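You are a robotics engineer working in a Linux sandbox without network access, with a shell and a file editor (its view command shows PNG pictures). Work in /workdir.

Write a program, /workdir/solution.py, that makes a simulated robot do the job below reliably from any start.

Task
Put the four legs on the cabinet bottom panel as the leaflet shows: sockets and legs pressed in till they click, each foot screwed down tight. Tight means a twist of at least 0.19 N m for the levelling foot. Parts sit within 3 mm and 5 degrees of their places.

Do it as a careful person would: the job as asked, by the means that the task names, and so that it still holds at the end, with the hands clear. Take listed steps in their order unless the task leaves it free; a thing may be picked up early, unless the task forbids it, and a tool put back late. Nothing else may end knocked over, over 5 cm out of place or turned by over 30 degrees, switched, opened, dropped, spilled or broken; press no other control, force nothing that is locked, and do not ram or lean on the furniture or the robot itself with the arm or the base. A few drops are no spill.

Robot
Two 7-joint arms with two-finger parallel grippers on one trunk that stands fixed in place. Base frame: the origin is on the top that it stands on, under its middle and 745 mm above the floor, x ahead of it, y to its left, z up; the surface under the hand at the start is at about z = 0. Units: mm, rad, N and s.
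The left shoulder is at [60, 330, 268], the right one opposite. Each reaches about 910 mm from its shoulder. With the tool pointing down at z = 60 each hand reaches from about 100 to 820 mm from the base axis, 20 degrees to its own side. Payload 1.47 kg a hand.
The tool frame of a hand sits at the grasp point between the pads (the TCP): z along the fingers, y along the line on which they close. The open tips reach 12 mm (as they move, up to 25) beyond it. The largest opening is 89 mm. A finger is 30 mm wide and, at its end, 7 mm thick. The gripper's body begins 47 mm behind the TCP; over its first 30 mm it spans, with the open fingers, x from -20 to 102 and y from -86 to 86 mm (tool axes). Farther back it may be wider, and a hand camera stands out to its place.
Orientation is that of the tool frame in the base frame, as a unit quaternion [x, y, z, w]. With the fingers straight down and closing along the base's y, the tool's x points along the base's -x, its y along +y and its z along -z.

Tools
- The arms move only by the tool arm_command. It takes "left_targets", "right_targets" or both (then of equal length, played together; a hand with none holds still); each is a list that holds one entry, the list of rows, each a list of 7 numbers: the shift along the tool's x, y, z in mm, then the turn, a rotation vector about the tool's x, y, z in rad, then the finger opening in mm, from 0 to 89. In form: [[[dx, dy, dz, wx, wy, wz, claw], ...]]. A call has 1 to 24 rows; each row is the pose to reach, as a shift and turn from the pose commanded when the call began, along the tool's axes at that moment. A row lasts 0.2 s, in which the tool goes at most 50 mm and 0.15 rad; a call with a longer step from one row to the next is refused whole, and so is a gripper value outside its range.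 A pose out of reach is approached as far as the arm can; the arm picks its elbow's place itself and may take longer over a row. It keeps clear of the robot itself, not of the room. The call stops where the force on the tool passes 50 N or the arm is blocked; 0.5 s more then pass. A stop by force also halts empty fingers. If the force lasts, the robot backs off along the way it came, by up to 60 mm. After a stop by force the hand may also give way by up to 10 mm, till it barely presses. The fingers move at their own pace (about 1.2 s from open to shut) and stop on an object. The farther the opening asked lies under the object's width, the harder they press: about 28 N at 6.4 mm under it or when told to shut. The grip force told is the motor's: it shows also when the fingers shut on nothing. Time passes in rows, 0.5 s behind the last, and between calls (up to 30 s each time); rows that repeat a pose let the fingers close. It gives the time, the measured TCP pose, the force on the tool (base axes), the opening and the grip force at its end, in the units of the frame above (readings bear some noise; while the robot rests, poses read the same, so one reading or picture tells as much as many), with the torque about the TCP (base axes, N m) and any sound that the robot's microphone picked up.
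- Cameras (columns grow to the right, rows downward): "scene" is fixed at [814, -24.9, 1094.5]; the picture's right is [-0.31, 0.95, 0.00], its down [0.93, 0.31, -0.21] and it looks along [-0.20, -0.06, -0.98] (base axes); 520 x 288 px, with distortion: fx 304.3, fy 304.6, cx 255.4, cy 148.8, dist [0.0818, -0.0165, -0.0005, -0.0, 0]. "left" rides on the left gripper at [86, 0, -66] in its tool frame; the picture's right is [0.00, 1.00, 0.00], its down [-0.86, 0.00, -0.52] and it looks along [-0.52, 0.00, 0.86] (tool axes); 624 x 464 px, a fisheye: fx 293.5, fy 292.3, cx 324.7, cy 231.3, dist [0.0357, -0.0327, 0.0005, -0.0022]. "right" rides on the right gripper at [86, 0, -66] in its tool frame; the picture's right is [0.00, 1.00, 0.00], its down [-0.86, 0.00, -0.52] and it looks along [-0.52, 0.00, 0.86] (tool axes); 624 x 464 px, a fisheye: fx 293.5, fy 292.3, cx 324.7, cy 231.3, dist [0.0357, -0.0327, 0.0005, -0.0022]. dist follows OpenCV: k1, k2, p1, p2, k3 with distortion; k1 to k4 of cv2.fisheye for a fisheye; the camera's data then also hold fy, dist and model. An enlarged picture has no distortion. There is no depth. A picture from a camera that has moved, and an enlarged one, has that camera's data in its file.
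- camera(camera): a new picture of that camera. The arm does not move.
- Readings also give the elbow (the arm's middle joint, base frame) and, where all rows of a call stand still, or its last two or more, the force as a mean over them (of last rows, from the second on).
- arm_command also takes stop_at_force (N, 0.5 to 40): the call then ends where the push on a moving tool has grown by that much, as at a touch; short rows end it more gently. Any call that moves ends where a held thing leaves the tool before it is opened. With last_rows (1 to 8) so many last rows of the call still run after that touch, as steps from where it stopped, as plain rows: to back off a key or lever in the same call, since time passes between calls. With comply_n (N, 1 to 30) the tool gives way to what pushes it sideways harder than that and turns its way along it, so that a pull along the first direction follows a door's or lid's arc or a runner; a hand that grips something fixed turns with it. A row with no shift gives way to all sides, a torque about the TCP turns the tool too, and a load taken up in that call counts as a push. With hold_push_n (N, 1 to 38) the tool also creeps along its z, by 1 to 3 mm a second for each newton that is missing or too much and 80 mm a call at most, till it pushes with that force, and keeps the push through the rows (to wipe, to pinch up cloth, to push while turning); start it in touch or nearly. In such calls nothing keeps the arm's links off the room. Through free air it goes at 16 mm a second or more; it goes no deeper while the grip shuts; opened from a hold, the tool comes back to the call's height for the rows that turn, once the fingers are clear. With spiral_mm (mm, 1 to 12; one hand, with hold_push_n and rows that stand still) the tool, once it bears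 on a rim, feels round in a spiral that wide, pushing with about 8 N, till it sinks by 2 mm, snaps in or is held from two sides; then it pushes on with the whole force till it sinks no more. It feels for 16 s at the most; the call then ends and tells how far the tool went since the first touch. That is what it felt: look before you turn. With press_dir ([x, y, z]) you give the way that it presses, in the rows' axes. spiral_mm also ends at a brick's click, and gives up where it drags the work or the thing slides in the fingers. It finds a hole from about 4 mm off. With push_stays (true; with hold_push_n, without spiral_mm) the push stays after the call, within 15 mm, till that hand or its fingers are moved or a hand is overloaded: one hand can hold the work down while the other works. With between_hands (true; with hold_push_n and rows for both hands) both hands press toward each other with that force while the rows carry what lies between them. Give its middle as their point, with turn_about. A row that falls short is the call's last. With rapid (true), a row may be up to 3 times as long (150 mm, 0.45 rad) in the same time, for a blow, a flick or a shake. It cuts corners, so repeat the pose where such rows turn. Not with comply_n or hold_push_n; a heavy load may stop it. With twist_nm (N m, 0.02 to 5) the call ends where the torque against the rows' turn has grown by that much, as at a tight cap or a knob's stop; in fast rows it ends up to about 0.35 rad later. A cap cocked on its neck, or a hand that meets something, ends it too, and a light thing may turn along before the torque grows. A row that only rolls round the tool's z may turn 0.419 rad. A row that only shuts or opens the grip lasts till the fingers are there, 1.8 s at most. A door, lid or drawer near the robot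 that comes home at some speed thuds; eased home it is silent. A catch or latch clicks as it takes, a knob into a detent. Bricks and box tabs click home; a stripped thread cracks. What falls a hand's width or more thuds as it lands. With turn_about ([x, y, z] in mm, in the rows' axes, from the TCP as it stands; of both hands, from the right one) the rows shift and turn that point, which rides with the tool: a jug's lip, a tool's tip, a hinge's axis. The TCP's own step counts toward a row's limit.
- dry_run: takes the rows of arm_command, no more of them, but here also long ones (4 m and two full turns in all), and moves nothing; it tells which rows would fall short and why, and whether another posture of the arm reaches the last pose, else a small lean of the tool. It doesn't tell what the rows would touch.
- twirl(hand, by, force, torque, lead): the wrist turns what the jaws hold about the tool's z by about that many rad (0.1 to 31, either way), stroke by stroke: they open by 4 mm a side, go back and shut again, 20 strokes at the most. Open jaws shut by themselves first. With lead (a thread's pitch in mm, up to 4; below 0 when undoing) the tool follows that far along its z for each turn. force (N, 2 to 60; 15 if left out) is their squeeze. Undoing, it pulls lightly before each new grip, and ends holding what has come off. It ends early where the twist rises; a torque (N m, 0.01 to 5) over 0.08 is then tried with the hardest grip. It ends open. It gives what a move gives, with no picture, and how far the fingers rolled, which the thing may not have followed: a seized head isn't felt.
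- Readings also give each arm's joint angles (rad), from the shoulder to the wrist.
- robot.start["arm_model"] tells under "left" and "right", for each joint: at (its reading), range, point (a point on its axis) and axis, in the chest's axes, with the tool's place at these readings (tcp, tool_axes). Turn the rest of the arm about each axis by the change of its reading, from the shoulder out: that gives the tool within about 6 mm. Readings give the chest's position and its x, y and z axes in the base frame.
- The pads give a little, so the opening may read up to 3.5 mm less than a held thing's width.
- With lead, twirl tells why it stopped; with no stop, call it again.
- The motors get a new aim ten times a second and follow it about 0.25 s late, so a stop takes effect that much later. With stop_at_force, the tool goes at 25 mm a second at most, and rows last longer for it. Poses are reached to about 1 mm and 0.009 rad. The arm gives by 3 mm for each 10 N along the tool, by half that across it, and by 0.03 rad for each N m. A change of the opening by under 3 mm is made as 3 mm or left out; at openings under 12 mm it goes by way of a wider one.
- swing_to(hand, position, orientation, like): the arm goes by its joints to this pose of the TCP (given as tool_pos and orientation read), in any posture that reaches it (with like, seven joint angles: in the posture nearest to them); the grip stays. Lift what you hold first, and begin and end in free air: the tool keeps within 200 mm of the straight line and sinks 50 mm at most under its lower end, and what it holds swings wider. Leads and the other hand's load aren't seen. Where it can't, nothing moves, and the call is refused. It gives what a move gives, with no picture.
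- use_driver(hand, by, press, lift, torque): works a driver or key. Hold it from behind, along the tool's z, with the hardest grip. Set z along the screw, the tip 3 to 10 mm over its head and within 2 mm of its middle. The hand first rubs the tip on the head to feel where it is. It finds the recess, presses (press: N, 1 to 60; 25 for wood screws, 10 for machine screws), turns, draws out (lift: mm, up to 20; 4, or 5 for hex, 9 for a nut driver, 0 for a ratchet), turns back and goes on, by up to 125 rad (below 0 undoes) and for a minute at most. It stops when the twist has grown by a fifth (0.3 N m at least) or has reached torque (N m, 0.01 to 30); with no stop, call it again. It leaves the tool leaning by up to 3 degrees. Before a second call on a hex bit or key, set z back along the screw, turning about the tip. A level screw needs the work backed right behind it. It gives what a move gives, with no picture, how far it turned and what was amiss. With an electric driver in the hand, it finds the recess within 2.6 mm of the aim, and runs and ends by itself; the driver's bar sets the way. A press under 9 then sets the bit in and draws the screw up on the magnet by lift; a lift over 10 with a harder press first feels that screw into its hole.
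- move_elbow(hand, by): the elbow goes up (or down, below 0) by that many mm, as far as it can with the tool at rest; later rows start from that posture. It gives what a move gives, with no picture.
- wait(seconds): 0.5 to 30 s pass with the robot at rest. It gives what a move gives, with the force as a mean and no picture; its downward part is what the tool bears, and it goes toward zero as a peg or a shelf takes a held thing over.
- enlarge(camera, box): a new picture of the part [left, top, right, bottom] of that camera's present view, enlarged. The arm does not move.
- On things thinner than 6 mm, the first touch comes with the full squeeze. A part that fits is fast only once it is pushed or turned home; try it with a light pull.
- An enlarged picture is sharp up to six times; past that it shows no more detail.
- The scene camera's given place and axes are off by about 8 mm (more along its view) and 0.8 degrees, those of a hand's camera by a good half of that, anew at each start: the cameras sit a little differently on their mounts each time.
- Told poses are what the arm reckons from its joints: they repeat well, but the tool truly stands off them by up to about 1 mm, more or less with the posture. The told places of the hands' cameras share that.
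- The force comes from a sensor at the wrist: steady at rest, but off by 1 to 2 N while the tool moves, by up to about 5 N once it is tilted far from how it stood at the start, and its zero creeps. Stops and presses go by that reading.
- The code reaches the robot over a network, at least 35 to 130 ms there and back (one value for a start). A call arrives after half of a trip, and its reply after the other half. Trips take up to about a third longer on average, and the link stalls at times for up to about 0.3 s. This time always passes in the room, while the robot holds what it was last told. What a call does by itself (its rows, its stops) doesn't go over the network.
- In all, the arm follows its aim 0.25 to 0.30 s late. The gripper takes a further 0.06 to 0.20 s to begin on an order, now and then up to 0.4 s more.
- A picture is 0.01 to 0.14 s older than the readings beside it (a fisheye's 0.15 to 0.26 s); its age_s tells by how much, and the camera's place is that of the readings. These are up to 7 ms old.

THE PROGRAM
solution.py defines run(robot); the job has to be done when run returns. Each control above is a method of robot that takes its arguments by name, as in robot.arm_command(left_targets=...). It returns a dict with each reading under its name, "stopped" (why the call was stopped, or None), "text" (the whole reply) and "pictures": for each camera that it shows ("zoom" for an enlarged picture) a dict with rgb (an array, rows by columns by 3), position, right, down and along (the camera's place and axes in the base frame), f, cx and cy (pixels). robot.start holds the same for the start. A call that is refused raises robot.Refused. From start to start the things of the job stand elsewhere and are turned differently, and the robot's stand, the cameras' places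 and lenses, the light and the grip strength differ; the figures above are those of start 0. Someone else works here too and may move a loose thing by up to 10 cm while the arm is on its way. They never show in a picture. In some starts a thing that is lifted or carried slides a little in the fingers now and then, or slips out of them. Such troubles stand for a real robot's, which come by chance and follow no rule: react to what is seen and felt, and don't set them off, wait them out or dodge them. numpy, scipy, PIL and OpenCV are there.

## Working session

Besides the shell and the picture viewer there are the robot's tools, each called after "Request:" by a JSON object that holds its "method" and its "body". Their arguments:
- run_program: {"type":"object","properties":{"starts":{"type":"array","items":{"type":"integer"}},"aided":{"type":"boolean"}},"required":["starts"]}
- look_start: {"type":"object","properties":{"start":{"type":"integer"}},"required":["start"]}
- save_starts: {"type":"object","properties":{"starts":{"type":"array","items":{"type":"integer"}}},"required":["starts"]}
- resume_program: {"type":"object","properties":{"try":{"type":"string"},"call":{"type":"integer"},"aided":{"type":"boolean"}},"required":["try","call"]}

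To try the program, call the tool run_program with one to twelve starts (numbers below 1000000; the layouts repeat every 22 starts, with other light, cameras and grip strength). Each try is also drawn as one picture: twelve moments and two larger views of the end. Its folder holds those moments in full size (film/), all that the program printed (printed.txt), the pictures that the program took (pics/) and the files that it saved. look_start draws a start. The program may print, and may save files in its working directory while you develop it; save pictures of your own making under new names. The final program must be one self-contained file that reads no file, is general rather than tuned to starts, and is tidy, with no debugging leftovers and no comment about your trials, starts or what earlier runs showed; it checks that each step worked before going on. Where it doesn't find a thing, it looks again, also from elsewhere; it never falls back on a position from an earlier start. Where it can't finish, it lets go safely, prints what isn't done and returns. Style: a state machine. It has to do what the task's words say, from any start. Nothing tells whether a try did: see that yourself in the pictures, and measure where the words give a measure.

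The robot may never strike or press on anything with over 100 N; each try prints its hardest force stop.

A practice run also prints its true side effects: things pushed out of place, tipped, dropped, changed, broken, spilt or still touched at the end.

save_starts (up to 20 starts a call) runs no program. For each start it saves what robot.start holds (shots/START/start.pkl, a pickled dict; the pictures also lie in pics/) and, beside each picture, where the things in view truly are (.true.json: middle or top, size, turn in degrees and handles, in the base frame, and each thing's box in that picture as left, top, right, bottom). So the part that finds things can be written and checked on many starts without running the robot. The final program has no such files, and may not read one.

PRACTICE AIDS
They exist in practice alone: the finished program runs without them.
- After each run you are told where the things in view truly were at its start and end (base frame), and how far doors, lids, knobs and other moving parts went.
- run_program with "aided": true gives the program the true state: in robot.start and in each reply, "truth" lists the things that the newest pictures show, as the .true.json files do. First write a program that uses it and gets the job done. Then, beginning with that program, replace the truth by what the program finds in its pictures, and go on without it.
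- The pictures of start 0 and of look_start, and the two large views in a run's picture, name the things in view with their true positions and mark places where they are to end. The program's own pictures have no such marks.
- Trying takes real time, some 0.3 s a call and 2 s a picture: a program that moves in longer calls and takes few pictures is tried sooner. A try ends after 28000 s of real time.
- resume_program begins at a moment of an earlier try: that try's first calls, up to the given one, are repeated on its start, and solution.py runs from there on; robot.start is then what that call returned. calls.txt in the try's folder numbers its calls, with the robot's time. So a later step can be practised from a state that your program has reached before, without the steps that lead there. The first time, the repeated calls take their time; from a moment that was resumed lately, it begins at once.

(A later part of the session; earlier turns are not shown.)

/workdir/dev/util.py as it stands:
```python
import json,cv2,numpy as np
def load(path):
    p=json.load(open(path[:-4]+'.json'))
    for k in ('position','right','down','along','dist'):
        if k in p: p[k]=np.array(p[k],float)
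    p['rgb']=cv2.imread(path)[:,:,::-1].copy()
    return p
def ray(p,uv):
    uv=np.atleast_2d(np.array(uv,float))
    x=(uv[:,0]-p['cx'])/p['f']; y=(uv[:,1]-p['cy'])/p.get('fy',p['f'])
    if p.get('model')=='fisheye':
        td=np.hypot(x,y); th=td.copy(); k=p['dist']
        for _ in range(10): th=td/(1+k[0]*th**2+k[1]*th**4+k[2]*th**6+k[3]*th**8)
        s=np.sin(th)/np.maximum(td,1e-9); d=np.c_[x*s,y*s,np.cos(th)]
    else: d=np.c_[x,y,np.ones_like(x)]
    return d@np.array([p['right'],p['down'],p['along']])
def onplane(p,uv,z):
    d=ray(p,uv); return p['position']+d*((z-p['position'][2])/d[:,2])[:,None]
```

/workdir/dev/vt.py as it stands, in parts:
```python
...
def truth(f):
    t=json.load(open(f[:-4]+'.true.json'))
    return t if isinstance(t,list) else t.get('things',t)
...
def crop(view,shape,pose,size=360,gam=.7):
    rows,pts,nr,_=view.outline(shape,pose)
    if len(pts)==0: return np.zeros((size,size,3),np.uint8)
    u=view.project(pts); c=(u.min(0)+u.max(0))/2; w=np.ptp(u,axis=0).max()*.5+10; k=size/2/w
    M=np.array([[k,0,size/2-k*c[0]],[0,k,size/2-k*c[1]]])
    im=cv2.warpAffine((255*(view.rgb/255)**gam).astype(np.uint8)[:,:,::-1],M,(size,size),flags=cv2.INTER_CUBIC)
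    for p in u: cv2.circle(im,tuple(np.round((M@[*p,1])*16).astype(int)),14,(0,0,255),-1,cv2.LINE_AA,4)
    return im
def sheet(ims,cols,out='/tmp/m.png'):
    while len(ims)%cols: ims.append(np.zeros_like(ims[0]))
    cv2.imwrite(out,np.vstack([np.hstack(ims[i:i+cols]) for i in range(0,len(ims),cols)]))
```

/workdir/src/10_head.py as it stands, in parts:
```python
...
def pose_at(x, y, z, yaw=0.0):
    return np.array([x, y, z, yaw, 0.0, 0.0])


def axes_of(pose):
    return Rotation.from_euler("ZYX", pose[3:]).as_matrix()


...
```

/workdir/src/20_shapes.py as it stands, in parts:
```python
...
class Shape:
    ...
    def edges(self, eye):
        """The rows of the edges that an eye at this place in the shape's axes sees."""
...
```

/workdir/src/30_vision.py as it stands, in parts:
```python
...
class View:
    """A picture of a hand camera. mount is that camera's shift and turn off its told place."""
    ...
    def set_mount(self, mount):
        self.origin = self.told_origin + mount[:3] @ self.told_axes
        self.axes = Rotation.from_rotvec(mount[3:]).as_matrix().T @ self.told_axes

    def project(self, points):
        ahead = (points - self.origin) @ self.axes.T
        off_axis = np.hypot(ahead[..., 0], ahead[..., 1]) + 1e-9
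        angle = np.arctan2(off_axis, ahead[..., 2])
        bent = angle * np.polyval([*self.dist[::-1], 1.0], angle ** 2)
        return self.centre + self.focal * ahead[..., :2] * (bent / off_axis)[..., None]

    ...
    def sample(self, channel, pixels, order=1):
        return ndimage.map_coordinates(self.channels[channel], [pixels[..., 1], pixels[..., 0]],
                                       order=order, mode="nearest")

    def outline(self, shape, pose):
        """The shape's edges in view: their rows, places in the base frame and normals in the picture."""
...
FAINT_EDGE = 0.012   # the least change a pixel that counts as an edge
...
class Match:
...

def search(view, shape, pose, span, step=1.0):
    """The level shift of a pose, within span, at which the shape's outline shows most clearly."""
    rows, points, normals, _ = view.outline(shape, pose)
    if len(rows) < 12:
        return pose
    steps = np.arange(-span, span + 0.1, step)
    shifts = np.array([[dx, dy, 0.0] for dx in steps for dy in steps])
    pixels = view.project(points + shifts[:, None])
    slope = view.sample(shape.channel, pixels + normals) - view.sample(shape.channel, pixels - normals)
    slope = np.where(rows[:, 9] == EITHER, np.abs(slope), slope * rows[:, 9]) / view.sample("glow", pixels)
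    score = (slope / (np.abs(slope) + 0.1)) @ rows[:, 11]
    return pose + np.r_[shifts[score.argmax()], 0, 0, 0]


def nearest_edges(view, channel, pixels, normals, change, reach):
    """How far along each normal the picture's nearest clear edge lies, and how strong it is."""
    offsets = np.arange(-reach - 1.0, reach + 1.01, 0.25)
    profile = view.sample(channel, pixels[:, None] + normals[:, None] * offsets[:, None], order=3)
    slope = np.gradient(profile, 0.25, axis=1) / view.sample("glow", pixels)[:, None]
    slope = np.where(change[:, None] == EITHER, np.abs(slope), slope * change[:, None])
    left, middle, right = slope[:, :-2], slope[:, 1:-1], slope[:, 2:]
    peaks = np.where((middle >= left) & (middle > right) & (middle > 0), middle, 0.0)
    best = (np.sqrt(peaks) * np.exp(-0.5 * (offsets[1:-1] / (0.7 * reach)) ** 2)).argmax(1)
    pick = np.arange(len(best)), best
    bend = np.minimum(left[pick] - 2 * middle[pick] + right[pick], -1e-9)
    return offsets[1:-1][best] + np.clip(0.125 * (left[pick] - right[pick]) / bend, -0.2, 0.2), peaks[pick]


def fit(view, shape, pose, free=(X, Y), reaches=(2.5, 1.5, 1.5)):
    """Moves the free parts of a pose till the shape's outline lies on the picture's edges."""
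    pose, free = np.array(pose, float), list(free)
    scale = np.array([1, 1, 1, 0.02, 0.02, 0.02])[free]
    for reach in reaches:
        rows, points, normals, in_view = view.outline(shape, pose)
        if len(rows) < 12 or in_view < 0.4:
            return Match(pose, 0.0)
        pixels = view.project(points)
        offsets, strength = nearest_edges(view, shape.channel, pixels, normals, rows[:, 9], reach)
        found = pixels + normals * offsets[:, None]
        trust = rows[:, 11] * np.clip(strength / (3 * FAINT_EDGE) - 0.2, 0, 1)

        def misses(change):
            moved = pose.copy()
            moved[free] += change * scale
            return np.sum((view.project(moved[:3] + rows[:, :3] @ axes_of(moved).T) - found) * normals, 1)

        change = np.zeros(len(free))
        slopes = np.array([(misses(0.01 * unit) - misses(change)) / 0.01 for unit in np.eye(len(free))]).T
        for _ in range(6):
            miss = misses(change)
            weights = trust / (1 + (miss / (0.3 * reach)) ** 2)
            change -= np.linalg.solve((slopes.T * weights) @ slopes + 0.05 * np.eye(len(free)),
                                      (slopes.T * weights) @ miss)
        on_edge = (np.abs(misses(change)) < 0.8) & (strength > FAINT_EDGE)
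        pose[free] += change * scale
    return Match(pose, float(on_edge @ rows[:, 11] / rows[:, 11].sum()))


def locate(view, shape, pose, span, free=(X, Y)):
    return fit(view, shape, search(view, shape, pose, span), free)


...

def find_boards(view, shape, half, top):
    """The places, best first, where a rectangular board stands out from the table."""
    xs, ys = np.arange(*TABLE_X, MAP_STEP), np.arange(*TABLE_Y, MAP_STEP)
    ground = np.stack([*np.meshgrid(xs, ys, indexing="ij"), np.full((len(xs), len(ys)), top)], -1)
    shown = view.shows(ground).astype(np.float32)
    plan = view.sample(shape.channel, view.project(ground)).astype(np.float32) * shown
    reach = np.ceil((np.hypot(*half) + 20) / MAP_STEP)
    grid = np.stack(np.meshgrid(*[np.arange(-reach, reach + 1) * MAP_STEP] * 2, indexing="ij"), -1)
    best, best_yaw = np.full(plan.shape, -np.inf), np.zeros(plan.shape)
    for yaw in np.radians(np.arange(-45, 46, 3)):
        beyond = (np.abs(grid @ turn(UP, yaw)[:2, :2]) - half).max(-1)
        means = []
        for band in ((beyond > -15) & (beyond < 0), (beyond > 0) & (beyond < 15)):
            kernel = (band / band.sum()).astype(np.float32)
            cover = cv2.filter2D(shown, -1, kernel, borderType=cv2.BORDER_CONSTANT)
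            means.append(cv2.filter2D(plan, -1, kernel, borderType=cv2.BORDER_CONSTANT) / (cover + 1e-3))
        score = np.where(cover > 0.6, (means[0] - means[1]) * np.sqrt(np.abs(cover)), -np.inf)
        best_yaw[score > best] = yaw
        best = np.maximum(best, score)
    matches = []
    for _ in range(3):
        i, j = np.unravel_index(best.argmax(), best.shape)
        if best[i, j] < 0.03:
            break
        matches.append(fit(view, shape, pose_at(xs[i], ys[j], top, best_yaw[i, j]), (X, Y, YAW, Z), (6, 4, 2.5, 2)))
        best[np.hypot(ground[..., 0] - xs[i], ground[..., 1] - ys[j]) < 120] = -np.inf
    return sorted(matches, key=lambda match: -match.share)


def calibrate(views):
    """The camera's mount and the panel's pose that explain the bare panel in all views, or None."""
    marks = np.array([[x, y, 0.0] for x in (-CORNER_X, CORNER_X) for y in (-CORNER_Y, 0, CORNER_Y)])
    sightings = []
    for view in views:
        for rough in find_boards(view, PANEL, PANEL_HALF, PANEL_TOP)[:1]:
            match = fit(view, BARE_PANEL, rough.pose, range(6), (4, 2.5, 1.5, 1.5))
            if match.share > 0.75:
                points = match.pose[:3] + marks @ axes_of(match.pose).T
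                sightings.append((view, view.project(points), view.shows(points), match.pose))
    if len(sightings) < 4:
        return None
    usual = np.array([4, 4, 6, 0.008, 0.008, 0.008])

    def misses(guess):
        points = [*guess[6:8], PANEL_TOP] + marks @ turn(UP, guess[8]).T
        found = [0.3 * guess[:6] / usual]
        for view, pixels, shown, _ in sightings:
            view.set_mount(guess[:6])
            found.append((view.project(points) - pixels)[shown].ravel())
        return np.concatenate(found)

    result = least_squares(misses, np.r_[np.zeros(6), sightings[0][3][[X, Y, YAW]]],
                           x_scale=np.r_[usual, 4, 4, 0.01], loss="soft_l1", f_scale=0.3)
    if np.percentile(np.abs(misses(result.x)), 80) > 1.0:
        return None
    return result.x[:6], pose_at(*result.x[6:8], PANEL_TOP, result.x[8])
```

```bash
cd /workdir; python3 - <<'EOF'
s=open('src/30_vision.py').read()
a=s.index('def search('); b=s.index('def nearest_edges')
s=s[:a]+'''def search(view, shape, pose, span, step=1.0, rises=(0.0,)):
    """The shift of a pose, within span and by one of the rises, at which the outline shows most clearly."""
    rows, points, normals, _ = view.outline(shape, pose)
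    if len(rows) < 12:
        return pose
    steps = np.arange(-span, span + 0.1, step)
    shifts = np.array([[dx, dy, dz] for dx in steps for dy in steps for dz in rises])
    pixels = view.project(points + shifts[:, None])
    slope = view.sample(shape.channel, pixels + normals) - view.sample(shape.channel, pixels - normals)
    slope = np.where(rows[:, 9] == EITHER, np.abs(slope), slope * rows[:, 9]) / view.sample("glow", pixels)
    score = (slope / (np.abs(slope) + 0.1)) @ rows[:, 11]
    return pose + np.r_[shifts[score.argmax()], 0, 0, 0]


'''+s[b:]
a=s.index('def fit('); b=s.index('def locate')
s=s[:a]+'''class Trace:
    """The picture's edges that lie nearest to a shape's outline."""

    def __init__(self, view, shape, pose, reach):
        rows, points, self.normals, in_view = view.outline(shape, pose)
        self.view, self.points, self.weights = view, rows[:, :3], rows[:, 11]
        self.usable = len(rows) >= 12 and in_view > 0.3
        if self.usable:
            pixels = view.project(points)
            offsets, self.strength = nearest_edges(view, shape.channel, pixels, self.normals, rows[:, 9], reach)
            self.found = pixels + self.normals * offsets[:, None]
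            self.trust = self.weights * np.clip(self.strength / (3 * FAINT_EDGE) - 0.2, 0, 1)

    def misses(self, pose):
        pixels = self.view.project(pose[:3] + self.points @ axes_of(pose).T)
        return np.sum((pixels - self.found) * self.normals, 1)

    def share(self, pose):
        on_edge = (np.abs(self.misses(pose)) < 0.8) & (self.strength > FAINT_EDGE)
        return float(on_edge @ self.weights / self.weights.sum())


def fit(view, shape, pose, free=(X, Y), reaches=(2.5, 1.5, 1.5)):
    """Moves the free parts of a pose till the shape's outline lies on the picture's edges."""
    units = np.diag([1, 1, 1, 0.02, 0.02, 0.02])[list(free)]
    for reach in reaches:
        trace = Trace(view, shape, pose, reach)
        if not trace.usable:
            return Match(pose, 0.0)
        slopes = np.array([trace.misses(pose + 0.01 * unit) - trace.misses(pose) for unit in units]) / 0.01
        for _ in range(6):
            misses = trace.misses(pose)
            weighted = slopes * trace.trust / (1 + (misses / (0.3 * reach)) ** 2)
            pose = pose - np.linalg.solve(weighted @ slopes.T + 0.05 * np.eye(len(units)), weighted @ misses) @ units
    return Match(pose, trace.share(pose))


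'''+s[b:]
s=s.replace('''        matches.append(fit(view, shape, pose_at(xs[i], ys[j], top, best_yaw[i, j]), (X, Y, YAW, Z), (6, 4, 2.5, 2)))
''','''        matches.append(fit_board(view, shape, pose_at(xs[i], ys[j], top, best_yaw[i, j])))
''')
s=s.replace('''def find_boards(''','''def fit_board(view, shape, rough):
    near = search(view, shape, rough, 21, 1.5, (-12, -8, -4, 0, 4, 8, 12))
    return fit(view, shape, near, (X, Y, Z, YAW), (6, 4, 2.5, 2))


def find_boards(''')
i=s.index('def calibrate')
s=s[:i]+'''def calibrate(views, rough):
    """The camera's mount and the panel's pose that explain the bare panel in all views, or None."""
    traces = []
    for view in views:
        match = fit(view, BARE_PANEL, fit_board(view, BARE_PANEL, rough).pose, range(6))
        if match.share > 0.75:
            traces.append(Trace(view, BARE_PANEL, match.pose, 1.5))
    if len(traces) < 4:
        return None
    usual = np.array([4, 4, 6, 0.008, 0.008, 0.008])

    def misses(guess):
        panel = pose_at(*guess[6:8], PANEL_TOP, guess[8])
        for trace in traces:
            trace.view.set_mount(guess[:6])
        return np.concatenate([guess[:6] / usual] + [trace.misses(panel) * np.sqrt(trace.trust) for trace in traces])

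    result = least_squares(misses, np.r_[np.zeros(6), rough[[X, Y, YAW]]], x_scale=np.r_[usual, 4, 4, 0.01],
                           loss="soft_l1", f_scale=0.3)
    if np.percentile(np.abs(misses(result.x)), 75) > 0.8:
        return None
    return result.x[:6], pose_at(*result.x[6:8], PANEL_TOP, result.x[8])


'''
open('src/30_vision.py','w').write(s)
EOF
cat > /tmp/t2.py <<'EOF'
exec(open('/workdir/dev/vt.py').read())
def V(f,g=88.):
    v=View(load(f),np.zeros(6),g); v.name=f; return v
cal={}
for run,pc in (('008_start0',(485,-75)),('008_start1',(485,-175)),('008_start5',(485,-75))):
    for h in ('left','right'):
        if run[-1]=='1' and h=='right': continue
        fs=sorted(glob.glob(f'runs/{run}/pics/*{h}.png')); P=pose_at(pc[0]+3,pc[1]-4,18,.005)
        for f in fs[:14]:
            v=V(f); r=fit_board(v,BARE_PANEL,P); m=fit(v,BARE_PANEL,r.pose,range(6))
            print('   ',f[-13:],v.origin.round(),'%.2f %.2f'%(r.share,m.share),m.pose[:3],m.pose[3:]*1000)
        for sub in (range(14),(1,2,3,4),(1,2,3,4,7,13),(1,2,3,7,13)):
            vs=[V(fs[i]) for i in sub]; t0=time.time()
            r=calibrate(vs,P)
            print(run,h,sub,r and (r[0][:3],r[0][3:]*1000,r[1][:4]),'%.1f'%(time.time()-t0))
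            if len(sub)==14: cal[run,h]=r[0]
fs=sorted(glob.glob(f'runs/005_start2/pics/*left.png'))
r=calibrate([V(f,76.) for f in fs],pose_at(485,-75,18)); print(r); cal['005_start2','left']=np.array([-.35,-1.7,.67,-.004,.002,-.004])
pickle.dump(cal,open('dev/cal.pkl','wb'))
EOF
python3 /tmp/t2.py
```

```text
    /000_left.png [363. 112. 316.] 1.00 1.00 [482.3  -77.71  11.29] [-0.7   2.94  4.9 ]
    /003_left.png [402.  70. 326.] 1.00 1.00 [483.17 -78.35  12.09] [-1.43  6.    3.71]
    /006_left.png [485.   9. 326.] 1.00 1.00 [487.08 -77.71  13.55] [-2.09  6.11 -2.65]
    /008_left.png [572.  95. 326.] 0.94 1.00 [487.46 -72.86  13.44] [-2.19 -3.71 -6.14]
    /011_left.png [485. 182. 326.] 0.98 1.00 [482.34 -72.78  12.07] [-2.44 -3.95  5.29]
    /013_left.png [485. 181. 196.] 0.86 0.99 [481.71 -73.69  11.89] [-2.05 -5.62  4.66]
    /016_left.png [572.  95. 196.] 0.89 0.99 [486.92 -72.48  13.46] [-0.37 -3.51 -5.89]
    /018_left.png [485.   9. 196.] 0.99 1.00 [488.09 -77.23  13.35] [-0.55  6.47 -3.76]
    /021_left.png [572.  95. 196.] 0.89 0.99 [486.58 -72.45  13.34] [-1.92 -3.31 -5.77]
    /023_left.png [652.  95. 196.] 0.82 0.99 [486.49 -72.41  13.17] [-1.67 -5.21 -5.61]
    /025_left.png [651.  95. 136.] 0.76 0.96 [486.46 -72.16  13.46] [-3.17 -5.66 -5.52]
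    /027_left.png [492.  95. 136.] 0.00 0.00 [488. -73.  14.] [5. 0. 0.]
    /030_left.png [491.  94. 196.] 0.98 0.99 [486.85 -72.57  13.58] [-1.12 -1.29 -4.74]
    /032_left.png [572. -75. 266.] 0.98 1.00 [487.36 -72.38  12.34] [-1.04 -4.04 -5.38]
008_start0 left range(0, 14) (array([ 3.71,  3.45, -3.74]), array([-4.55, -3.33, -4.05]), array([485.12, -75.38,  18.  ,   0.  ])) 3.2
008_start0 left (1, 2, 3, 4) (array([ 4.03,  3.37, -3.54]), array([-4.73, -4.69, -1.99]), array([484.67, -75.25,  18.  ,  -0.  ])) 1.0
008_start0 left (1, 2, 3, 4, 7, 13) (array([ 3.83,  3.6 , -3.72]), array([-4.19, -3.29, -4.39]), array([485.17, -75.23,  18.  ,   0.  ])) 1.5
008_start0 left (1, 2, 3, 7, 13) (array([ 3.87,  3.61, -3.73]), array([-4.27, -3.62, -4.04]), array([485.14, -75.19,  18.  ,   0.  ])) 1.2
    000_right.png [ 338. -282.  389.] 1.00 1.00 [489.68 -79.58  13.75] [ 4.57 -1.42  0.91]
    051_right.png [ 402. -219.  326.] 0.99 0.99 [488.61 -81.27  13.49] [ 3.48 -3.18  1.66]
    054_right.png [ 485. -158.  326.] 1.00 1.00 [480.36 -79.9   12.85] [ 4.69 -0.92 -1.63]
    056_right.png [ 572. -245.  325.] 1.00 1.00 [479.55 -70.93  12.08] [ 5.24  1.68 -2.41]
    059_right.png [ 486. -331.  326.] 1.00 1.00 [488.63 -69.79  12.7 ] [5.13 0.25 0.32]
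    061_right.png [ 486. -331.  196.] 0.98 0.98 [488.08 -69.32  12.24] [ 5.4   1.35 -0.07]
    064_right.png [ 572. -245.  195.] 0.96 0.98 [479.49 -70.48  11.72] [ 4.43  0.54 -3.31]
    066_right.png [ 485. -159.  196.] 1.00 1.00 [479.94 -79.83  12.06] [ 4.3  -2.66 -3.28]
    069_right.png [ 572. -244.  196.] 0.99 1.00 [479.18 -70.27  11.95] [ 5.35  1.63 -2.95]
    071_right.png [ 652. -244.  196.] 0.99 0.99 [479.67 -70.73  11.56] [ 4.5   0.72 -2.29]
    073_right.png [ 651. -245.  136.] 0.99 0.92 [479.33 -70.5   12.15] [ 5.55  0.13 -2.46]
    075_right.png [ 491. -244.  136.] 0.00 0.00 [480.5 -68.5  14. ] [5. 0. 0.]
    078_right.png [ 492. -244.  196.] 0.99 1.00 [479.54 -70.12  12.42] [ 5.65 -1.77 -4.5 ]
    080_right.png [571. -74. 266.] 1.00 1.00 [480.35 -70.52  12.14] [ 5.16  1.12 -2.36]
008_start0 right range(0, 14) (array([ 5.53, -1.35, -7.48]), array([ 0.67, -4.46,  2.24]), array([485.36, -75.06,  18.  ,   0.  ])) 3.2
008_start0 right (1, 2, 3, 4) (array([ 5.34, -1.61, -7.13]), array([ 0.44, -2.59, -2.02]), array([484.66, -75.21,  18.  ,   0.01])) 1.0
008_start0 right (1, 2, 3, 4, 7, 13) (array([ 5.8 , -1.1 , -7.33]), array([ 1.44, -5.16,  2.57]), array([485.52, -75.1 ,  18.  ,   0.  ])) 1.5
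008_start0 right (1, 2, 3, 7, 13) (array([ 5.97, -0.78, -7.21]), array([ 2.47, -4.7 ,  1.17]), array([485.46, -75.2 ,  18.  ,   0.  ])) 1.3
    /000_left.png [302.  44. 388.] 1.00 1.00 [ 482.95 -178.15   25.61] [ 5.68 -2.51 -1.9 ]
    /003_left.png [402. -30. 325.] 1.00 1.00 [ 483.51 -179.41   25.51] [ 5.39 -3.25 -1.5 ]
    /006_left.png [485. -91. 326.] 1.00 1.00 [ 488.92 -178.79   25.22] [ 4.16 -5.1  -1.93]
    /008_left.png [571.  -5. 326.] 1.00 1.00 [ 489.38 -171.89   24.32] [ 4.98 -1.14  1.45]
    /011_left.png [484.  82. 326.] 0.98 0.98 [ 482.62 -171.71   25.51] [ 3.7   0.42 -0.35]
    /013_left.png [484.  82. 196.] 1.00 1.00 [ 482.9  -171.79   25.42] [ 4.87 -0.84 -1.81]
    /016_left.png [571.  -4. 196.] 0.98 0.99 [ 489.21 -172.34   24.33] [ 4.98 -0.3   1.51]
    /018_left.png [485. -91. 196.] 1.00 1.00 [ 488.5  -178.92   24.95] [ 5.8  -3.54  0.24]
    /021_left.png [571.  -5. 196.] 0.97 0.99 [ 488.88 -172.76   24.37] [ 4.33 -0.45  1.44]
    /023_left.png [651.  -5. 196.] 0.99 1.00 [ 489.05 -172.8    24.38] [ 4.67 -2.    1.43]
    /025_left.png [651.  -5. 136.] 0.92 0.90 [ 489.25 -173.02   24.55] [ 3.68 -1.43  1.72]
    /027_left.png [491.  -5. 136.] 0.00 0.00 [ 491. -173.   26.] [5. 0. 0.]
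    /030_left.png [491.  -5. 196.] 1.00 1.00 [ 488.83 -172.31   24.27] [ 2.88 -1.41  4.37]
    /032_left.png [ 571. -174.  266.] 1.00 1.00 [ 488.25 -172.38   24.8 ] [ 5.4  -1.04  0.46]
008_start1 left range(0, 14) (array([ 2.8 , -0.6 ,  7.62]), array([ 0.24, -0.51,  5.61]), array([ 485.02, -175.38,   18.  ,   -0.  ])) 3.3
008_start1 left (1, 2, 3, 4) (array([ 2.18, -0.26,  7.95]), array([1.23, 3.15, 0.81]), array([ 486.09, -175.27,   18.  ,    0.01])) 1.3
008_start1 left (1, 2, 3, 4, 7, 13) (array([ 2.69, -0.37,  7.8 ]), array([ 0.81, -0.77,  7.13]), array([ 484.81, -175.38,   18.  ,   -0.  ])) 2.1
008_start1 left (1, 2, 3, 7, 13) (array([ 2.72, -0.66,  7.65]), array([-0.22, -0.85,  7.08]), array([ 484.86, -175.4 ,   18.  ,   -0.  ])) 1.2
    /000_left.png [351. 150. 319.] 0.94 0.95 [482.12 -77.18  18.87] [ 1.    3.   -1.16]
    /003_left.png [402.  69. 326.] 0.94 0.93 [482.86 -78.26  19.37] [ 1.24  4.11 -2.33]
    /006_left.png [484.   9. 326.] 0.98 0.98 [485.43 -78.02  19.58] [-0.37  0.18 -4.91]
    /008_left.png [572.  95. 326.] 0.92 0.90 [486.42 -74.36  18.59] [0.56 1.94 0.39]
    /011_left.png [485. 181. 326.] 0.93 0.94 [482.12 -73.9   18.66] [-0.32  1.75  2.79]
    /013_left.png [485. 181. 196.] 1.00 1.00 [483.4  -74.25  18.3 ] [1.11 2.64 0.76]
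    /016_left.png [571.  95. 196.] 0.99 0.99 [485.81 -75.05  18.15] [ 0.84 -1.94  1.05]
    /018_left.png [485.   8. 196.] 1.00 1.00 [485.5  -77.87  18.74] [ 1.19  0.65 -1.61]
    /021_left.png [571.  94. 196.] 0.98 0.98 [485.7  -74.84  18.13] [-0.03 -1.78  0.81]
    /023_left.png [652.  94. 196.] 0.99 0.99 [485.69 -75.11  18.21] [0.61 0.17 0.59]
    /025_left.png [652.  95. 136.] 1.00 1.00 [485.79 -75.24  18.38] [-0.05 -0.38  0.38]
    /027_left.png [491.  95. 136.] 0.00 0.00 [486.5 -74.5  18. ] [5. 0. 0.]
    /030_left.png [491.  94. 196.] 0.96 0.98 [485.7  -74.72  17.67] [-1.11 -0.68  4.59]
    /032_left.png [571. -76. 266.] 0.97 0.95 [485.75 -74.63  18.29] [0.79 0.91 0.84]
008_start5 left range(0, 14) (array([1.07, 1.09, 1.33]), array([-1.15,  0.25,  2.95]), array([483.65, -76.08,  18.  ,  -0.  ])) 3.1
008_start5 left (1, 2, 3, 4) (array([1.15, 0.61, 1.66]), array([-2.27,  1.78, -0.21]), array([484.16, -76.07,  18.  ,   0.  ])) 1.0
008_start5 left (1, 2, 3, 4, 7, 13) (array([1.26, 1.05, 1.35]), array([-1.21,  0.71,  1.43]), array([483.79, -76.09,  18.  ,  -0.  ])) 1.6
008_start5 left (1, 2, 3, 7, 13) (array([1.26, 1.21, 1.39]), array([-0.72,  0.17,  2.27]), array([483.77, -76.06,  18.  ,  -0.  ])) 1.4
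    000_right.png [ 291. -267.  374.] 0.97 0.98 [483.68 -74.28  15.33] [-5.56  3.64 -0.04]
    051_right.png [ 403. -219.  326.] 1.00 1.00 [484.1  -72.89  14.69] [-3.89 -1.93  3.19]
    054_right.png [ 486. -158.  326.] 1.00 1.00 [486.75 -73.39  15.39] [-5.28 -2.22  4.53]
    056_right.png [ 572. -244.  326.] 1.00 1.00 [487.06 -76.53  14.16] [-4.54 -1.12 -1.61]
    059_right.png [ 486. -331.  326.] 1.00 1.00 [484.21 -76.68  14.08] [-5.33  1.69 -3.09]
    061_right.png [ 486. -331.  196.] 0.96 0.98 [484.14 -76.69  14.08] [-5.77  0.08 -2.74]
    064_right.png [ 572. -245.  195.] 0.95 0.98 [486.68 -76.57  14.47] [-5.74 -5.13 -1.81]
    066_right.png [ 485. -158.  196.] 1.00 1.00 [486.96 -73.75  14.83] [-5.49  0.44  1.69]
    069_right.png [ 572. -245.  196.] 0.94 0.97 [486.56 -76.56  14.3 ] [-4.35 -4.67 -2.16]
    071_right.png [ 652. -244.  196.] 0.99 0.99 [486.68 -76.17  14.16] [-5.84 -2.52 -1.87]
    073_right.png [ 652. -245.  136.] 0.87 0.88 [486.22 -76.25  14.15] [-6.43 -1.27 -1.59]
    075_right.png [ 492. -245.  136.] 0.00 0.00 [485.  -77.5  14. ] [5. 0. 0.]
    078_right.png [ 491. -245.  196.] 0.99 1.00 [486.55 -76.81  14.73] [-3.44 -6.25 -3.42]
    080_right.png [572. -74. 266.] 1.00 1.00 [486.48 -77.13  14.5 ] [-5.25 -2.63 -1.26]
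008_start5 right range(0, 14) (array([-1.38,  2.37, -2.26]), array([-2.65,  0.45, -3.91]), array([484.85, -75.21,  18.  ,  -0.  ])) 3.2
008_start5 right (1, 2, 3, 4) (array([-0.8 ,  2.28, -2.38]), array([-2.98, -2.09, -0.23]), array([485.58, -74.93,  18.  ,  -0.01])) 1.0
008_start5 right (1, 2, 3, 4, 7, 13) (array([-1.13,  2.37, -2.34]), array([-2.75, -0.54, -3.16]), array([485.  , -75.08,  18.  ,  -0.  ])) 1.6
008_start5 right (1, 2, 3, 7, 13) (array([-1.22,  2.39, -2.3 ]), array([-2.72, -0.97, -2.4 ]), array([484.97, -75.06,  18.  ,  -0.  ])) 1.3
(array([ 1.77, -1.29, -0.23, -0.  , -0.  , -0.  ]), array([483.41, -74.74,  18.  ,  -0.  ,   0.  ,   0.  ]))
```

```bash
cd /workdir; cat > /tmp/t3.py <<'EOF'
exec(open('/workdir/dev/vt.py').read())
cal=pickle.load(open('dev/cal.pkl','rb'))
K={'leg socket':(SOCKET,50),'cabinet leg':(LEG,111),'levelling foot':(FOOT,48.5)}
ims=[]
for (run,h),mount in cal.items():
    s=int(run.split('start')[1]); T=truth(f'shots/{s}/pics/000_scene.png')
    fs=sorted(glob.glob(f'runs/{run}/pics/*{h}.png'))
    fs=fs[14:] if run[:3]=='008' else [f for f in fs if f[-12:-9] in('012','015','034','037','056','058')]
    for f in fs:
        v=View(load(f),mount,88. if run[:3]=='008' else 76.)
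        hs=find_boards(v,HOLDER,HOLDER_HALF,22.)
        print(f[5:],v.origin.round(),'holder',[(round(m.share,2),m.pose[:4]) for m in hs[:1]])
        for t in T:
            if t['name'] in K and abs(t['centre'][1]-v.origin[1])<60 and -60<v.origin[0]-t['centre'][0]<200:
                sh,z=K[t['name']]; P=pose_at(*t['centre'][:2],z,np.radians(t['yaw']-90))
                fr=(X,Y,YAW) if sh is SOCKET else (X,Y)
                m=locate(v,sh,P+[3,-2,0,0,0,0],8,fr); m2=fit(v,sh,m.pose,fr+(Z,))
                print('     ',t['name'][-6:],'dx %4.0f'%(v.origin[0]-P[0]),'%.2f'%m.share,(m.pose-P)[:2],'yaw %.1f'%np.degrees(m.pose[3]-P[3]),'| %.2f'%m2.share,(m2.pose-P)[:3])
                if run in('005_start2',) or (run=='008_start0' and h=='left' and f[-12:-9] in('035','037','041')): ims.append(crop(v,sh,m.pose,300))
sheet(ims[:30],6)
EOF
python3 /tmp/t3.py | head -120
```

```text
008_start0/pics/035_left.png [570. 271. 331.] holder [(0.91, array([484.91, 274.27,  21.82,  -0.  ]))]
      socket dx  -10 0.74 [-0.17 -0.77] yaw -0.0 | 0.77 [-0.03 -1.16 -3.65]
      et leg dx  180 0.84 [ 0.15 -0.64] yaw 0.0 | 0.84 [-2.13 -1.16 -2.88]
      g foot dx   85 0.77 [ 0.42 -0.24] yaw 0.0 | 0.77 [ 0.31 -0.3  -0.45]
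      socket dx  -10 0.84 [-0.17 -0.88] yaw 0.1 | 0.84 [-0.   -0.3  -3.63]
      et leg dx  180 0.83 [ 0.15 -0.62] yaw 0.0 | 0.84 [-2.12  0.   -2.96]
      g foot dx   85 0.76 [ 0.36 -0.53] yaw 0.0 | 0.78 [ 0.48 -0.62  0.44]
008_start0/pics/037_left.png [570. 317. 231.] holder [(0.96, array([485.35, 274.2 ,  22.43,  -0.  ]))]
      socket dx  -10 0.62 [-0.01 -0.93] yaw -0.3 | 0.63 [ 0.06 -0.96 -1.42]
      et leg dx  180 0.86 [-0.24 -0.9 ] yaw 0.0 | 0.86 [-1.42 -0.88 -0.82]
      g foot dx   85 0.87 [ 0.31 -0.74] yaw 0.0 | 0.87 [ 0.45 -0.76  0.36]
008_start0/pics/038_left.png [570. 317. 231.] holder [(0.9, array([485.18, 274.23,  22.1 ,  -0.  ]))]
      socket dx  -10 0.59 [-0.02 -0.85] yaw 0.0 | 0.64 [ 0.06 -0.9  -1.6 ]
      et leg dx  180 0.85 [-0.17 -0.83] yaw 0.0 | 0.85 [-1.33 -0.79 -0.82]
      g foot dx   85 0.88 [ 0.27 -0.71] yaw 0.0 | 0.88 [ 0.34 -0.72  0.17]
008_start0/pics/041_left.png [480. 317. 231.] holder [(0.79, array([485.82, 274.22,  22.29,  -0.  ]))]
      et leg dx   90 0.83 [ 0.19 -0.69] yaw 0.0 | 0.84 [-0.33 -0.66 -0.73]
      g foot dx   -5 0.86 [ 0.36 -0.6 ] yaw 0.0 | 0.85 [ 0.37 -0.58 -0.27]
008_start0/pics/042_left.png [480. 317. 231.] holder [(0.85, array([485.79, 274.29,  22.7 ,  -0.  ]))]
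      et leg dx   90 0.84 [ 0.08 -0.69] yaw 0.0 | 0.83 [-0.3  -0.66 -0.53]
      g foot dx   -5 0.85 [ 0.38 -0.59] yaw 0.0 | 0.83 [ 0.38 -0.55 -0.31]
008_start0/pics/045_left.png [420. 317. 270.] holder [(0.41, array([439.72, 274.3 ,  21.87,  -0.  ]))]
      et leg dx   30 0.82 [ 0.35 -0.77] yaw 0.0 | 0.82 [ 0.02 -0.7  -1.44]
008_start0/pics/046_left.png [420. 317. 270.] holder [(0.46, array([459.77, 274.43,  22.07,   0.  ]))]
      et leg dx   30 0.80 [ 0.31 -0.73] yaw 0.0 | 0.81 [ 0.05 -0.69 -1.24]
008_start0/pics/083_right.png [ 584. -440.  332.] holder [(0.91, array([ 493.19, -434.46,   22.08,    0.06]))]
      socket dx   -6 0.74 [0.67 0.88] yaw 0.1 | 0.74 [ 0.71  0.55 -3.01]
      et leg dx  184 0.86 [0.51 0.21] yaw 0.0 | 0.86 [-0.19  0.03 -0.9 ]
      g foot dx   89 0.81 [0.89 0.85] yaw 0.0 | 0.82 [1.09 0.91 0.67]
      socket dx   -1 0.81 [0.35 0.94] yaw 0.1 | 0.85 [ 0.37  1.5  -3.49]
      et leg dx  189 0.83 [0.43 0.3 ] yaw 0.0 | 0.85 [-1.23  0.68 -2.08]
      g foot dx   94 0.88 [0.75 0.55] yaw 0.0 | 0.89 [0.94 0.43 0.58]
008_start0/pics/085_right.png [ 583. -395.  232.] holder [(0.95, array([ 492.92, -434.96,   22.14,    0.06]))]
      socket dx   -2 0.59 [-0.08  0.38] yaw 0.0 | 0.54 [ 0.15  0.3  -1.62]
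      et leg dx  188 0.88 [ 0.1 -0.4] yaw 0.0 | 0.88 [-0.31 -0.4  -0.28]
      g foot dx   93 0.86 [ 0.47 -0.03] yaw 0.0 | 0.85 [ 0.64 -0.05  0.34]
008_start0/pics/086_right.png [ 583. -395.  232.] holder [(0.95, array([ 492.89, -434.93,   22.16,    0.06]))]
      socket dx   -2 0.56 [-0.03  0.43] yaw 0.1 | 0.54 [ 0.18  0.36 -1.56]
      et leg dx  188 0.88 [ 0.12 -0.38] yaw 0.0 | 0.88 [-0.37 -0.37 -0.33]
      g foot dx   93 0.82 [ 0.47 -0.  ] yaw 0.0 | 0.82 [ 0.55 -0.02  0.16]
008_start0/pics/089_right.png [ 494. -395.  232.] holder [(0.82, array([ 493.14, -435.49,   22.61,    0.05]))]
      et leg dx   99 0.90 [ 0.13 -0.82] yaw 0.0 | 0.90 [ 0.12 -0.82 -0.01]
      g foot dx    4 0.73 [ 0.41 -0.5 ] yaw 0.0 | 0.76 [ 0.39 -0.37 -0.84]
008_start0/pics/090_right.png [ 494. -395.  232.] holder [(0.79, array([ 493.06, -435.49,   22.47,    0.05]))]
      et leg dx   99 0.88 [ 0.09 -0.78] yaw 0.0 | 0.88 [ 0.02 -0.78 -0.09]
      g foot dx    4 0.73 [ 0.32 -0.45] yaw 0.0 | 0.74 [ 0.28 -0.28 -1.13]
008_start0/pics/093_right.png [ 433. -395.  272.] holder [(0.44, array([ 468.76, -437.13,   22.79,    0.06]))]
      et leg dx   38 0.36 [ 3.98 -1.15] yaw 0.0 | 0.42 [ 3.36 -0.82 -3.77]
      g foot dx  -57 0.80 [-0.67 -0.93] yaw 0.0 | 0.82 [-0.37 -0.81 -2.4 ]
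008_start0/pics/094_right.png [ 433. -395.  271.] holder [(0.44, array([ 467.02, -437.27,   22.72,    0.06]))]
      et leg dx   38 0.41 [ 3.75 -0.96] yaw 0.0 | 0.42 [ 3.65 -1.02 -0.71]
      g foot dx  -57 0.85 [-0.52 -0.97] yaw 0.0 | 0.86 [-0.21 -0.84 -2.51]
008_start1/pics/035_left.png [563. 182. 319.] holder [(0.88, array([481.3 , 184.14,  21.8 ,   0.06]))]
      socket dx  -16 0.67 [-0.47 -0.3 ] yaw -0.0 | 0.76 [-0.25 -0.63 -2.96]
      et leg dx  174 0.82 [ 0.09 -0.21] yaw 0.0 | 0.81 [-1.26 -0.53 -1.75]
      g foot dx   79 0.91 [0.09 0.52] yaw 0.0 | 0.91 [-0.04  0.45 -0.5 ]
      socket dx  -10 0.80 [ 0.18 -0.8 ] yaw 0.5 | 0.84 [ 0.36 -0.18 -3.09]
      et leg dx  179 0.82 [-0.12 -0.37] yaw 0.0 | 0.83 [-1.59 -0.02 -1.85]
      g foot dx   84 0.91 [-0.13  0.11] yaw 0.0 | 0.93 [-0.04  0.06  0.33]
008_start1/pics/037_left.png [563. 227. 220.] holder [(0.89, array([481.61, 183.93,  22.28,   0.06]))]
      socket dx  -10 0.59 [ 0.31 -0.83] yaw 0.4 | 0.60 [ 0.54 -0.83 -1.15]
      et leg dx  179 0.90 [-0.43 -0.56] yaw 0.0 | 0.90 [-0.88 -0.57 -0.3 ]
      g foot dx   84 0.93 [-0.22 -0.08] yaw 0.0 | 0.95 [-0.05 -0.09  0.35]
008_start1/pics/038_left.png [563. 227. 220.] holder [(0.91, array([481.62, 184.02,  22.21,   0.06]))]
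      socket dx  -10 0.58 [ 0.32 -0.79] yaw 0.3 | 0.61 [ 0.57 -0.78 -1.18]
      et leg dx  179 0.89 [-0.42 -0.5 ] yaw 0.0 | 0.89 [-0.91 -0.51 -0.32]
      g foot dx   84 0.94 [-0.22 -0.02] yaw 0.0 | 0.94 [-0.01 -0.03  0.42]
008_start1/pics/041_left.png [473. 227. 219.] holder [(0.74, array([481.36, 184.21,  22.  ,   0.06]))]
      et leg dx   89 0.87 [-0.34 -0.31] yaw 0.0 | 0.88 [-0.69 -0.31 -0.46]
      g foot dx   -6 0.86 [-0.42  0.12] yaw 0.0 | 0.86 [-0.41  0.13 -0.25]
008_start1/pics/042_left.png [473. 227. 219.] holder [(0.84, array([481.37, 184.16,  22.06,   0.06]))]
      et leg dx   89 0.86 [-0.49 -0.32] yaw 0.0 | 0.86 [-0.81 -0.33 -0.41]
      g foot dx   -6 0.86 [-0.52  0.12] yaw 0.0 | 0.88 [-0.52  0.13 -0.18]
008_start1/pics/045_left.png [413. 228. 259.] holder [(0.25, array([322.44, 175.16,  22.54,   0.06]))]
      et leg dx   29 0.90 [-0.34 -0.13] yaw 0.0 | 0.89 [-0.39 -0.14 -0.23]
008_start1/pics/047_left.png [413. 228. 259.] holder [(0.27, array([321.82, 175.56,  22.3 ,   0.06]))]
      et leg dx   29 0.90 [-0.34 -0.12] yaw 0.0 | 0.89 [-0.39 -0.13 -0.22]
008_start5/pics/035_left.png [547. 287. 325.] holder [(0.92, array([462.32, 288.18,  22.36,  -0.05]))]
      socket dx   -9 0.62 [-1.43 -1.11] yaw -0.2 | 0.73 [-1.02 -1.8  -5.7 ]
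      et leg dx  181 0.67 [-0.71 -0.86] yaw 0.0 | 0.73 [-3.51 -1.38 -3.59]
      g foot dx   86 0.51 [-0.98 -1.21] yaw 0.0 | 0.45 [-0.53 -0.73  2.26]
      socket dx  -13 0.60 [-0.56 -1.1 ] yaw 0.4 | 0.69 [-0.22 -0.38 -5.22]
      et leg dx  176 0.67 [-1.02 -0.58] yaw 0.0 | 0.75 [-3.6  -0.02 -3.43]
      g foot dx   82 0.57 [-0.83 -1.63] yaw 0.0 | 0.58 [-1.85 -1.23 -2.88]
008_start5/pics/037_left.png [547. 333. 225.] holder [(0.92, array([462.55, 288.04,  22.38,  -0.05]))]
      socket dx  -13 0.42 [-0.14 -1.3 ] yaw 0.6 | 0.50 [ 0.22 -1.26 -2.4 ]
      et leg dx  176 0.79 [-1.11 -0.98] yaw 0.0 | 0.84 [-2.23 -0.94 -0.85]
      g foot dx   82 0.64 [ 0.03 -1.28] yaw 0.0 | 0.66 [-0.3  -1.31 -0.81]
008_start5/pics/038_left.png [547. 333. 225.] holder [(0.9, array([462.5 , 288.07,  22.23,  -0.05]))]
      socket dx  -13 0.41 [-0.27 -1.34] yaw 0.5 | 0.50 [ 0.1  -1.21 -2.69]
      et leg dx  176 0.78 [-1.17 -0.94] yaw 0.0 | 0.81 [-2.29 -0.89 -0.84]
      g foot dx   82 0.67 [-0.08 -1.21] yaw 0.0 | 0.68 [-0.4  -1.24 -0.78]
008_start5/pics/041_left.png [458. 333. 225.] holder [(0.79, array([462.4 , 288.14,  22.43,  -0.05]))]
      et leg dx   87 0.71 [-0.95 -0.94] yaw 0.0 | 0.75 [-1.64 -0.94 -0.89]
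      g foot dx   -7 0.48 [ 0.16 -0.96] yaw 0.0 | 0.60 [ 0.38 -0.78  3.66]
008_start5/pics/042_left.png [458. 333. 225.] holder [(0.74, array([462.43, 288.24,  22.5 ,  -0.05]))]
      et leg dx   87 0.70 [-0.99 -0.88] yaw 0.0 | 0.72 [-1.67 -0.9  -0.87]
      g foot dx   -7 0.47 [ 0.12 -0.91] yaw 0.0 | 0.56 [ 0.4  -0.78  3.75]
008_start5/pics/045_left.png [397. 333. 265.] holder [(0.39, array([417.1 , 290.54,  22.25,  -0.05]))]
      et leg dx   26 0.74 [-0.98 -1.02] yaw 0.0 | 0.74 [-1.43 -0.93 -1.95]
008_start5/pics/047_left.png [397. 333. 265.] holder [(0.43, array([418.69, 290.57,  22.05,  -0.05]))]
      et leg dx   26 0.75 [-1.03 -0.89] yaw 0.0 | 0.76 [-1.45 -0.88 -1.93]
008_start5/pics/083_right.png [ 571. -423.  330.] holder [(0.89, array([ 484.54, -425.21,   21.83,   -0.  ]))]
      socket dx   -9 0.72 [-0.32 -0.39] yaw 0.2 | 0.75 [-0.09 -0.86 -3.1 ]
      et leg dx  181 0.79 [-0.58 -0.03] yaw 0.0 | 0.78 [-1.04 -0.15 -0.64]
      g foot dx   86 0.80 [-0.25 -0.13] yaw 0.0 | 0.80 [-0.41 -0.24 -0.63]
      socket dx   -9 0.72 [-0.24 -0.33] yaw -0.4 | 0.73 [-0.08  0.07 -3.21]
      et leg dx  181 0.80 [-0.43  0.1 ] yaw 0.0 | 0.80 [-0.86  0.2  -0.56]
      g foot dx   86 0.82 [-0.28 -0.33] yaw 0.0 | 0.84 [-0.5  -0.23 -0.75]
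008_start5/pics/085_right.png [ 571. -377.  229.] holder [(0.88, array([ 484.75, -425.15,   21.93,   -0.  ]))]
      socket dx   -9 0.50 [-0.47 -0.46] yaw 0.5 | 0.49 [-0.31 -0.38 -0.83]
      et leg dx  181 0.88 [-0.3   0.02] yaw 0.0 | 0.88 [-0.58  0.02 -0.2 ]
      g foot dx   86 0.84 [-0.12 -0.19] yaw 0.0 | 0.84 [-0.11 -0.19  0.02]
008_start5/pics/086_right.png [ 571. -377.  229.] holder [(0.92, array([ 484.71, -425.13,   22.06,   -0.  ]))]
      socket dx   -9 0.48 [-0.41 -0.45] yaw 0.5 | 0.49 [-0.08 -0.35 -1.53]
      et leg dx  181 0.88 [-0.39  0.07] yaw 0.0 | 0.88 [-0.62  0.07 -0.17]
      g foot dx   86 0.84 [-0.16 -0.16] yaw 0.0 | 0.84 [-0.11 -0.16  0.1 ]
008_start5/pics/089_right.png [ 481. -377.  229.] holder [(0.82, array([ 484.71, -425.09,   22.15,   -0.  ]))]
      et leg dx   91 0.85 [-0.45  0.02] yaw 0.0 | 0.85 [-0.54  0.02 -0.13]
      g foot dx   -4 0.59 [-0.35 -0.11] yaw 0.0 | 0.63 [-0.52 -0.07 -1.4 ]
```

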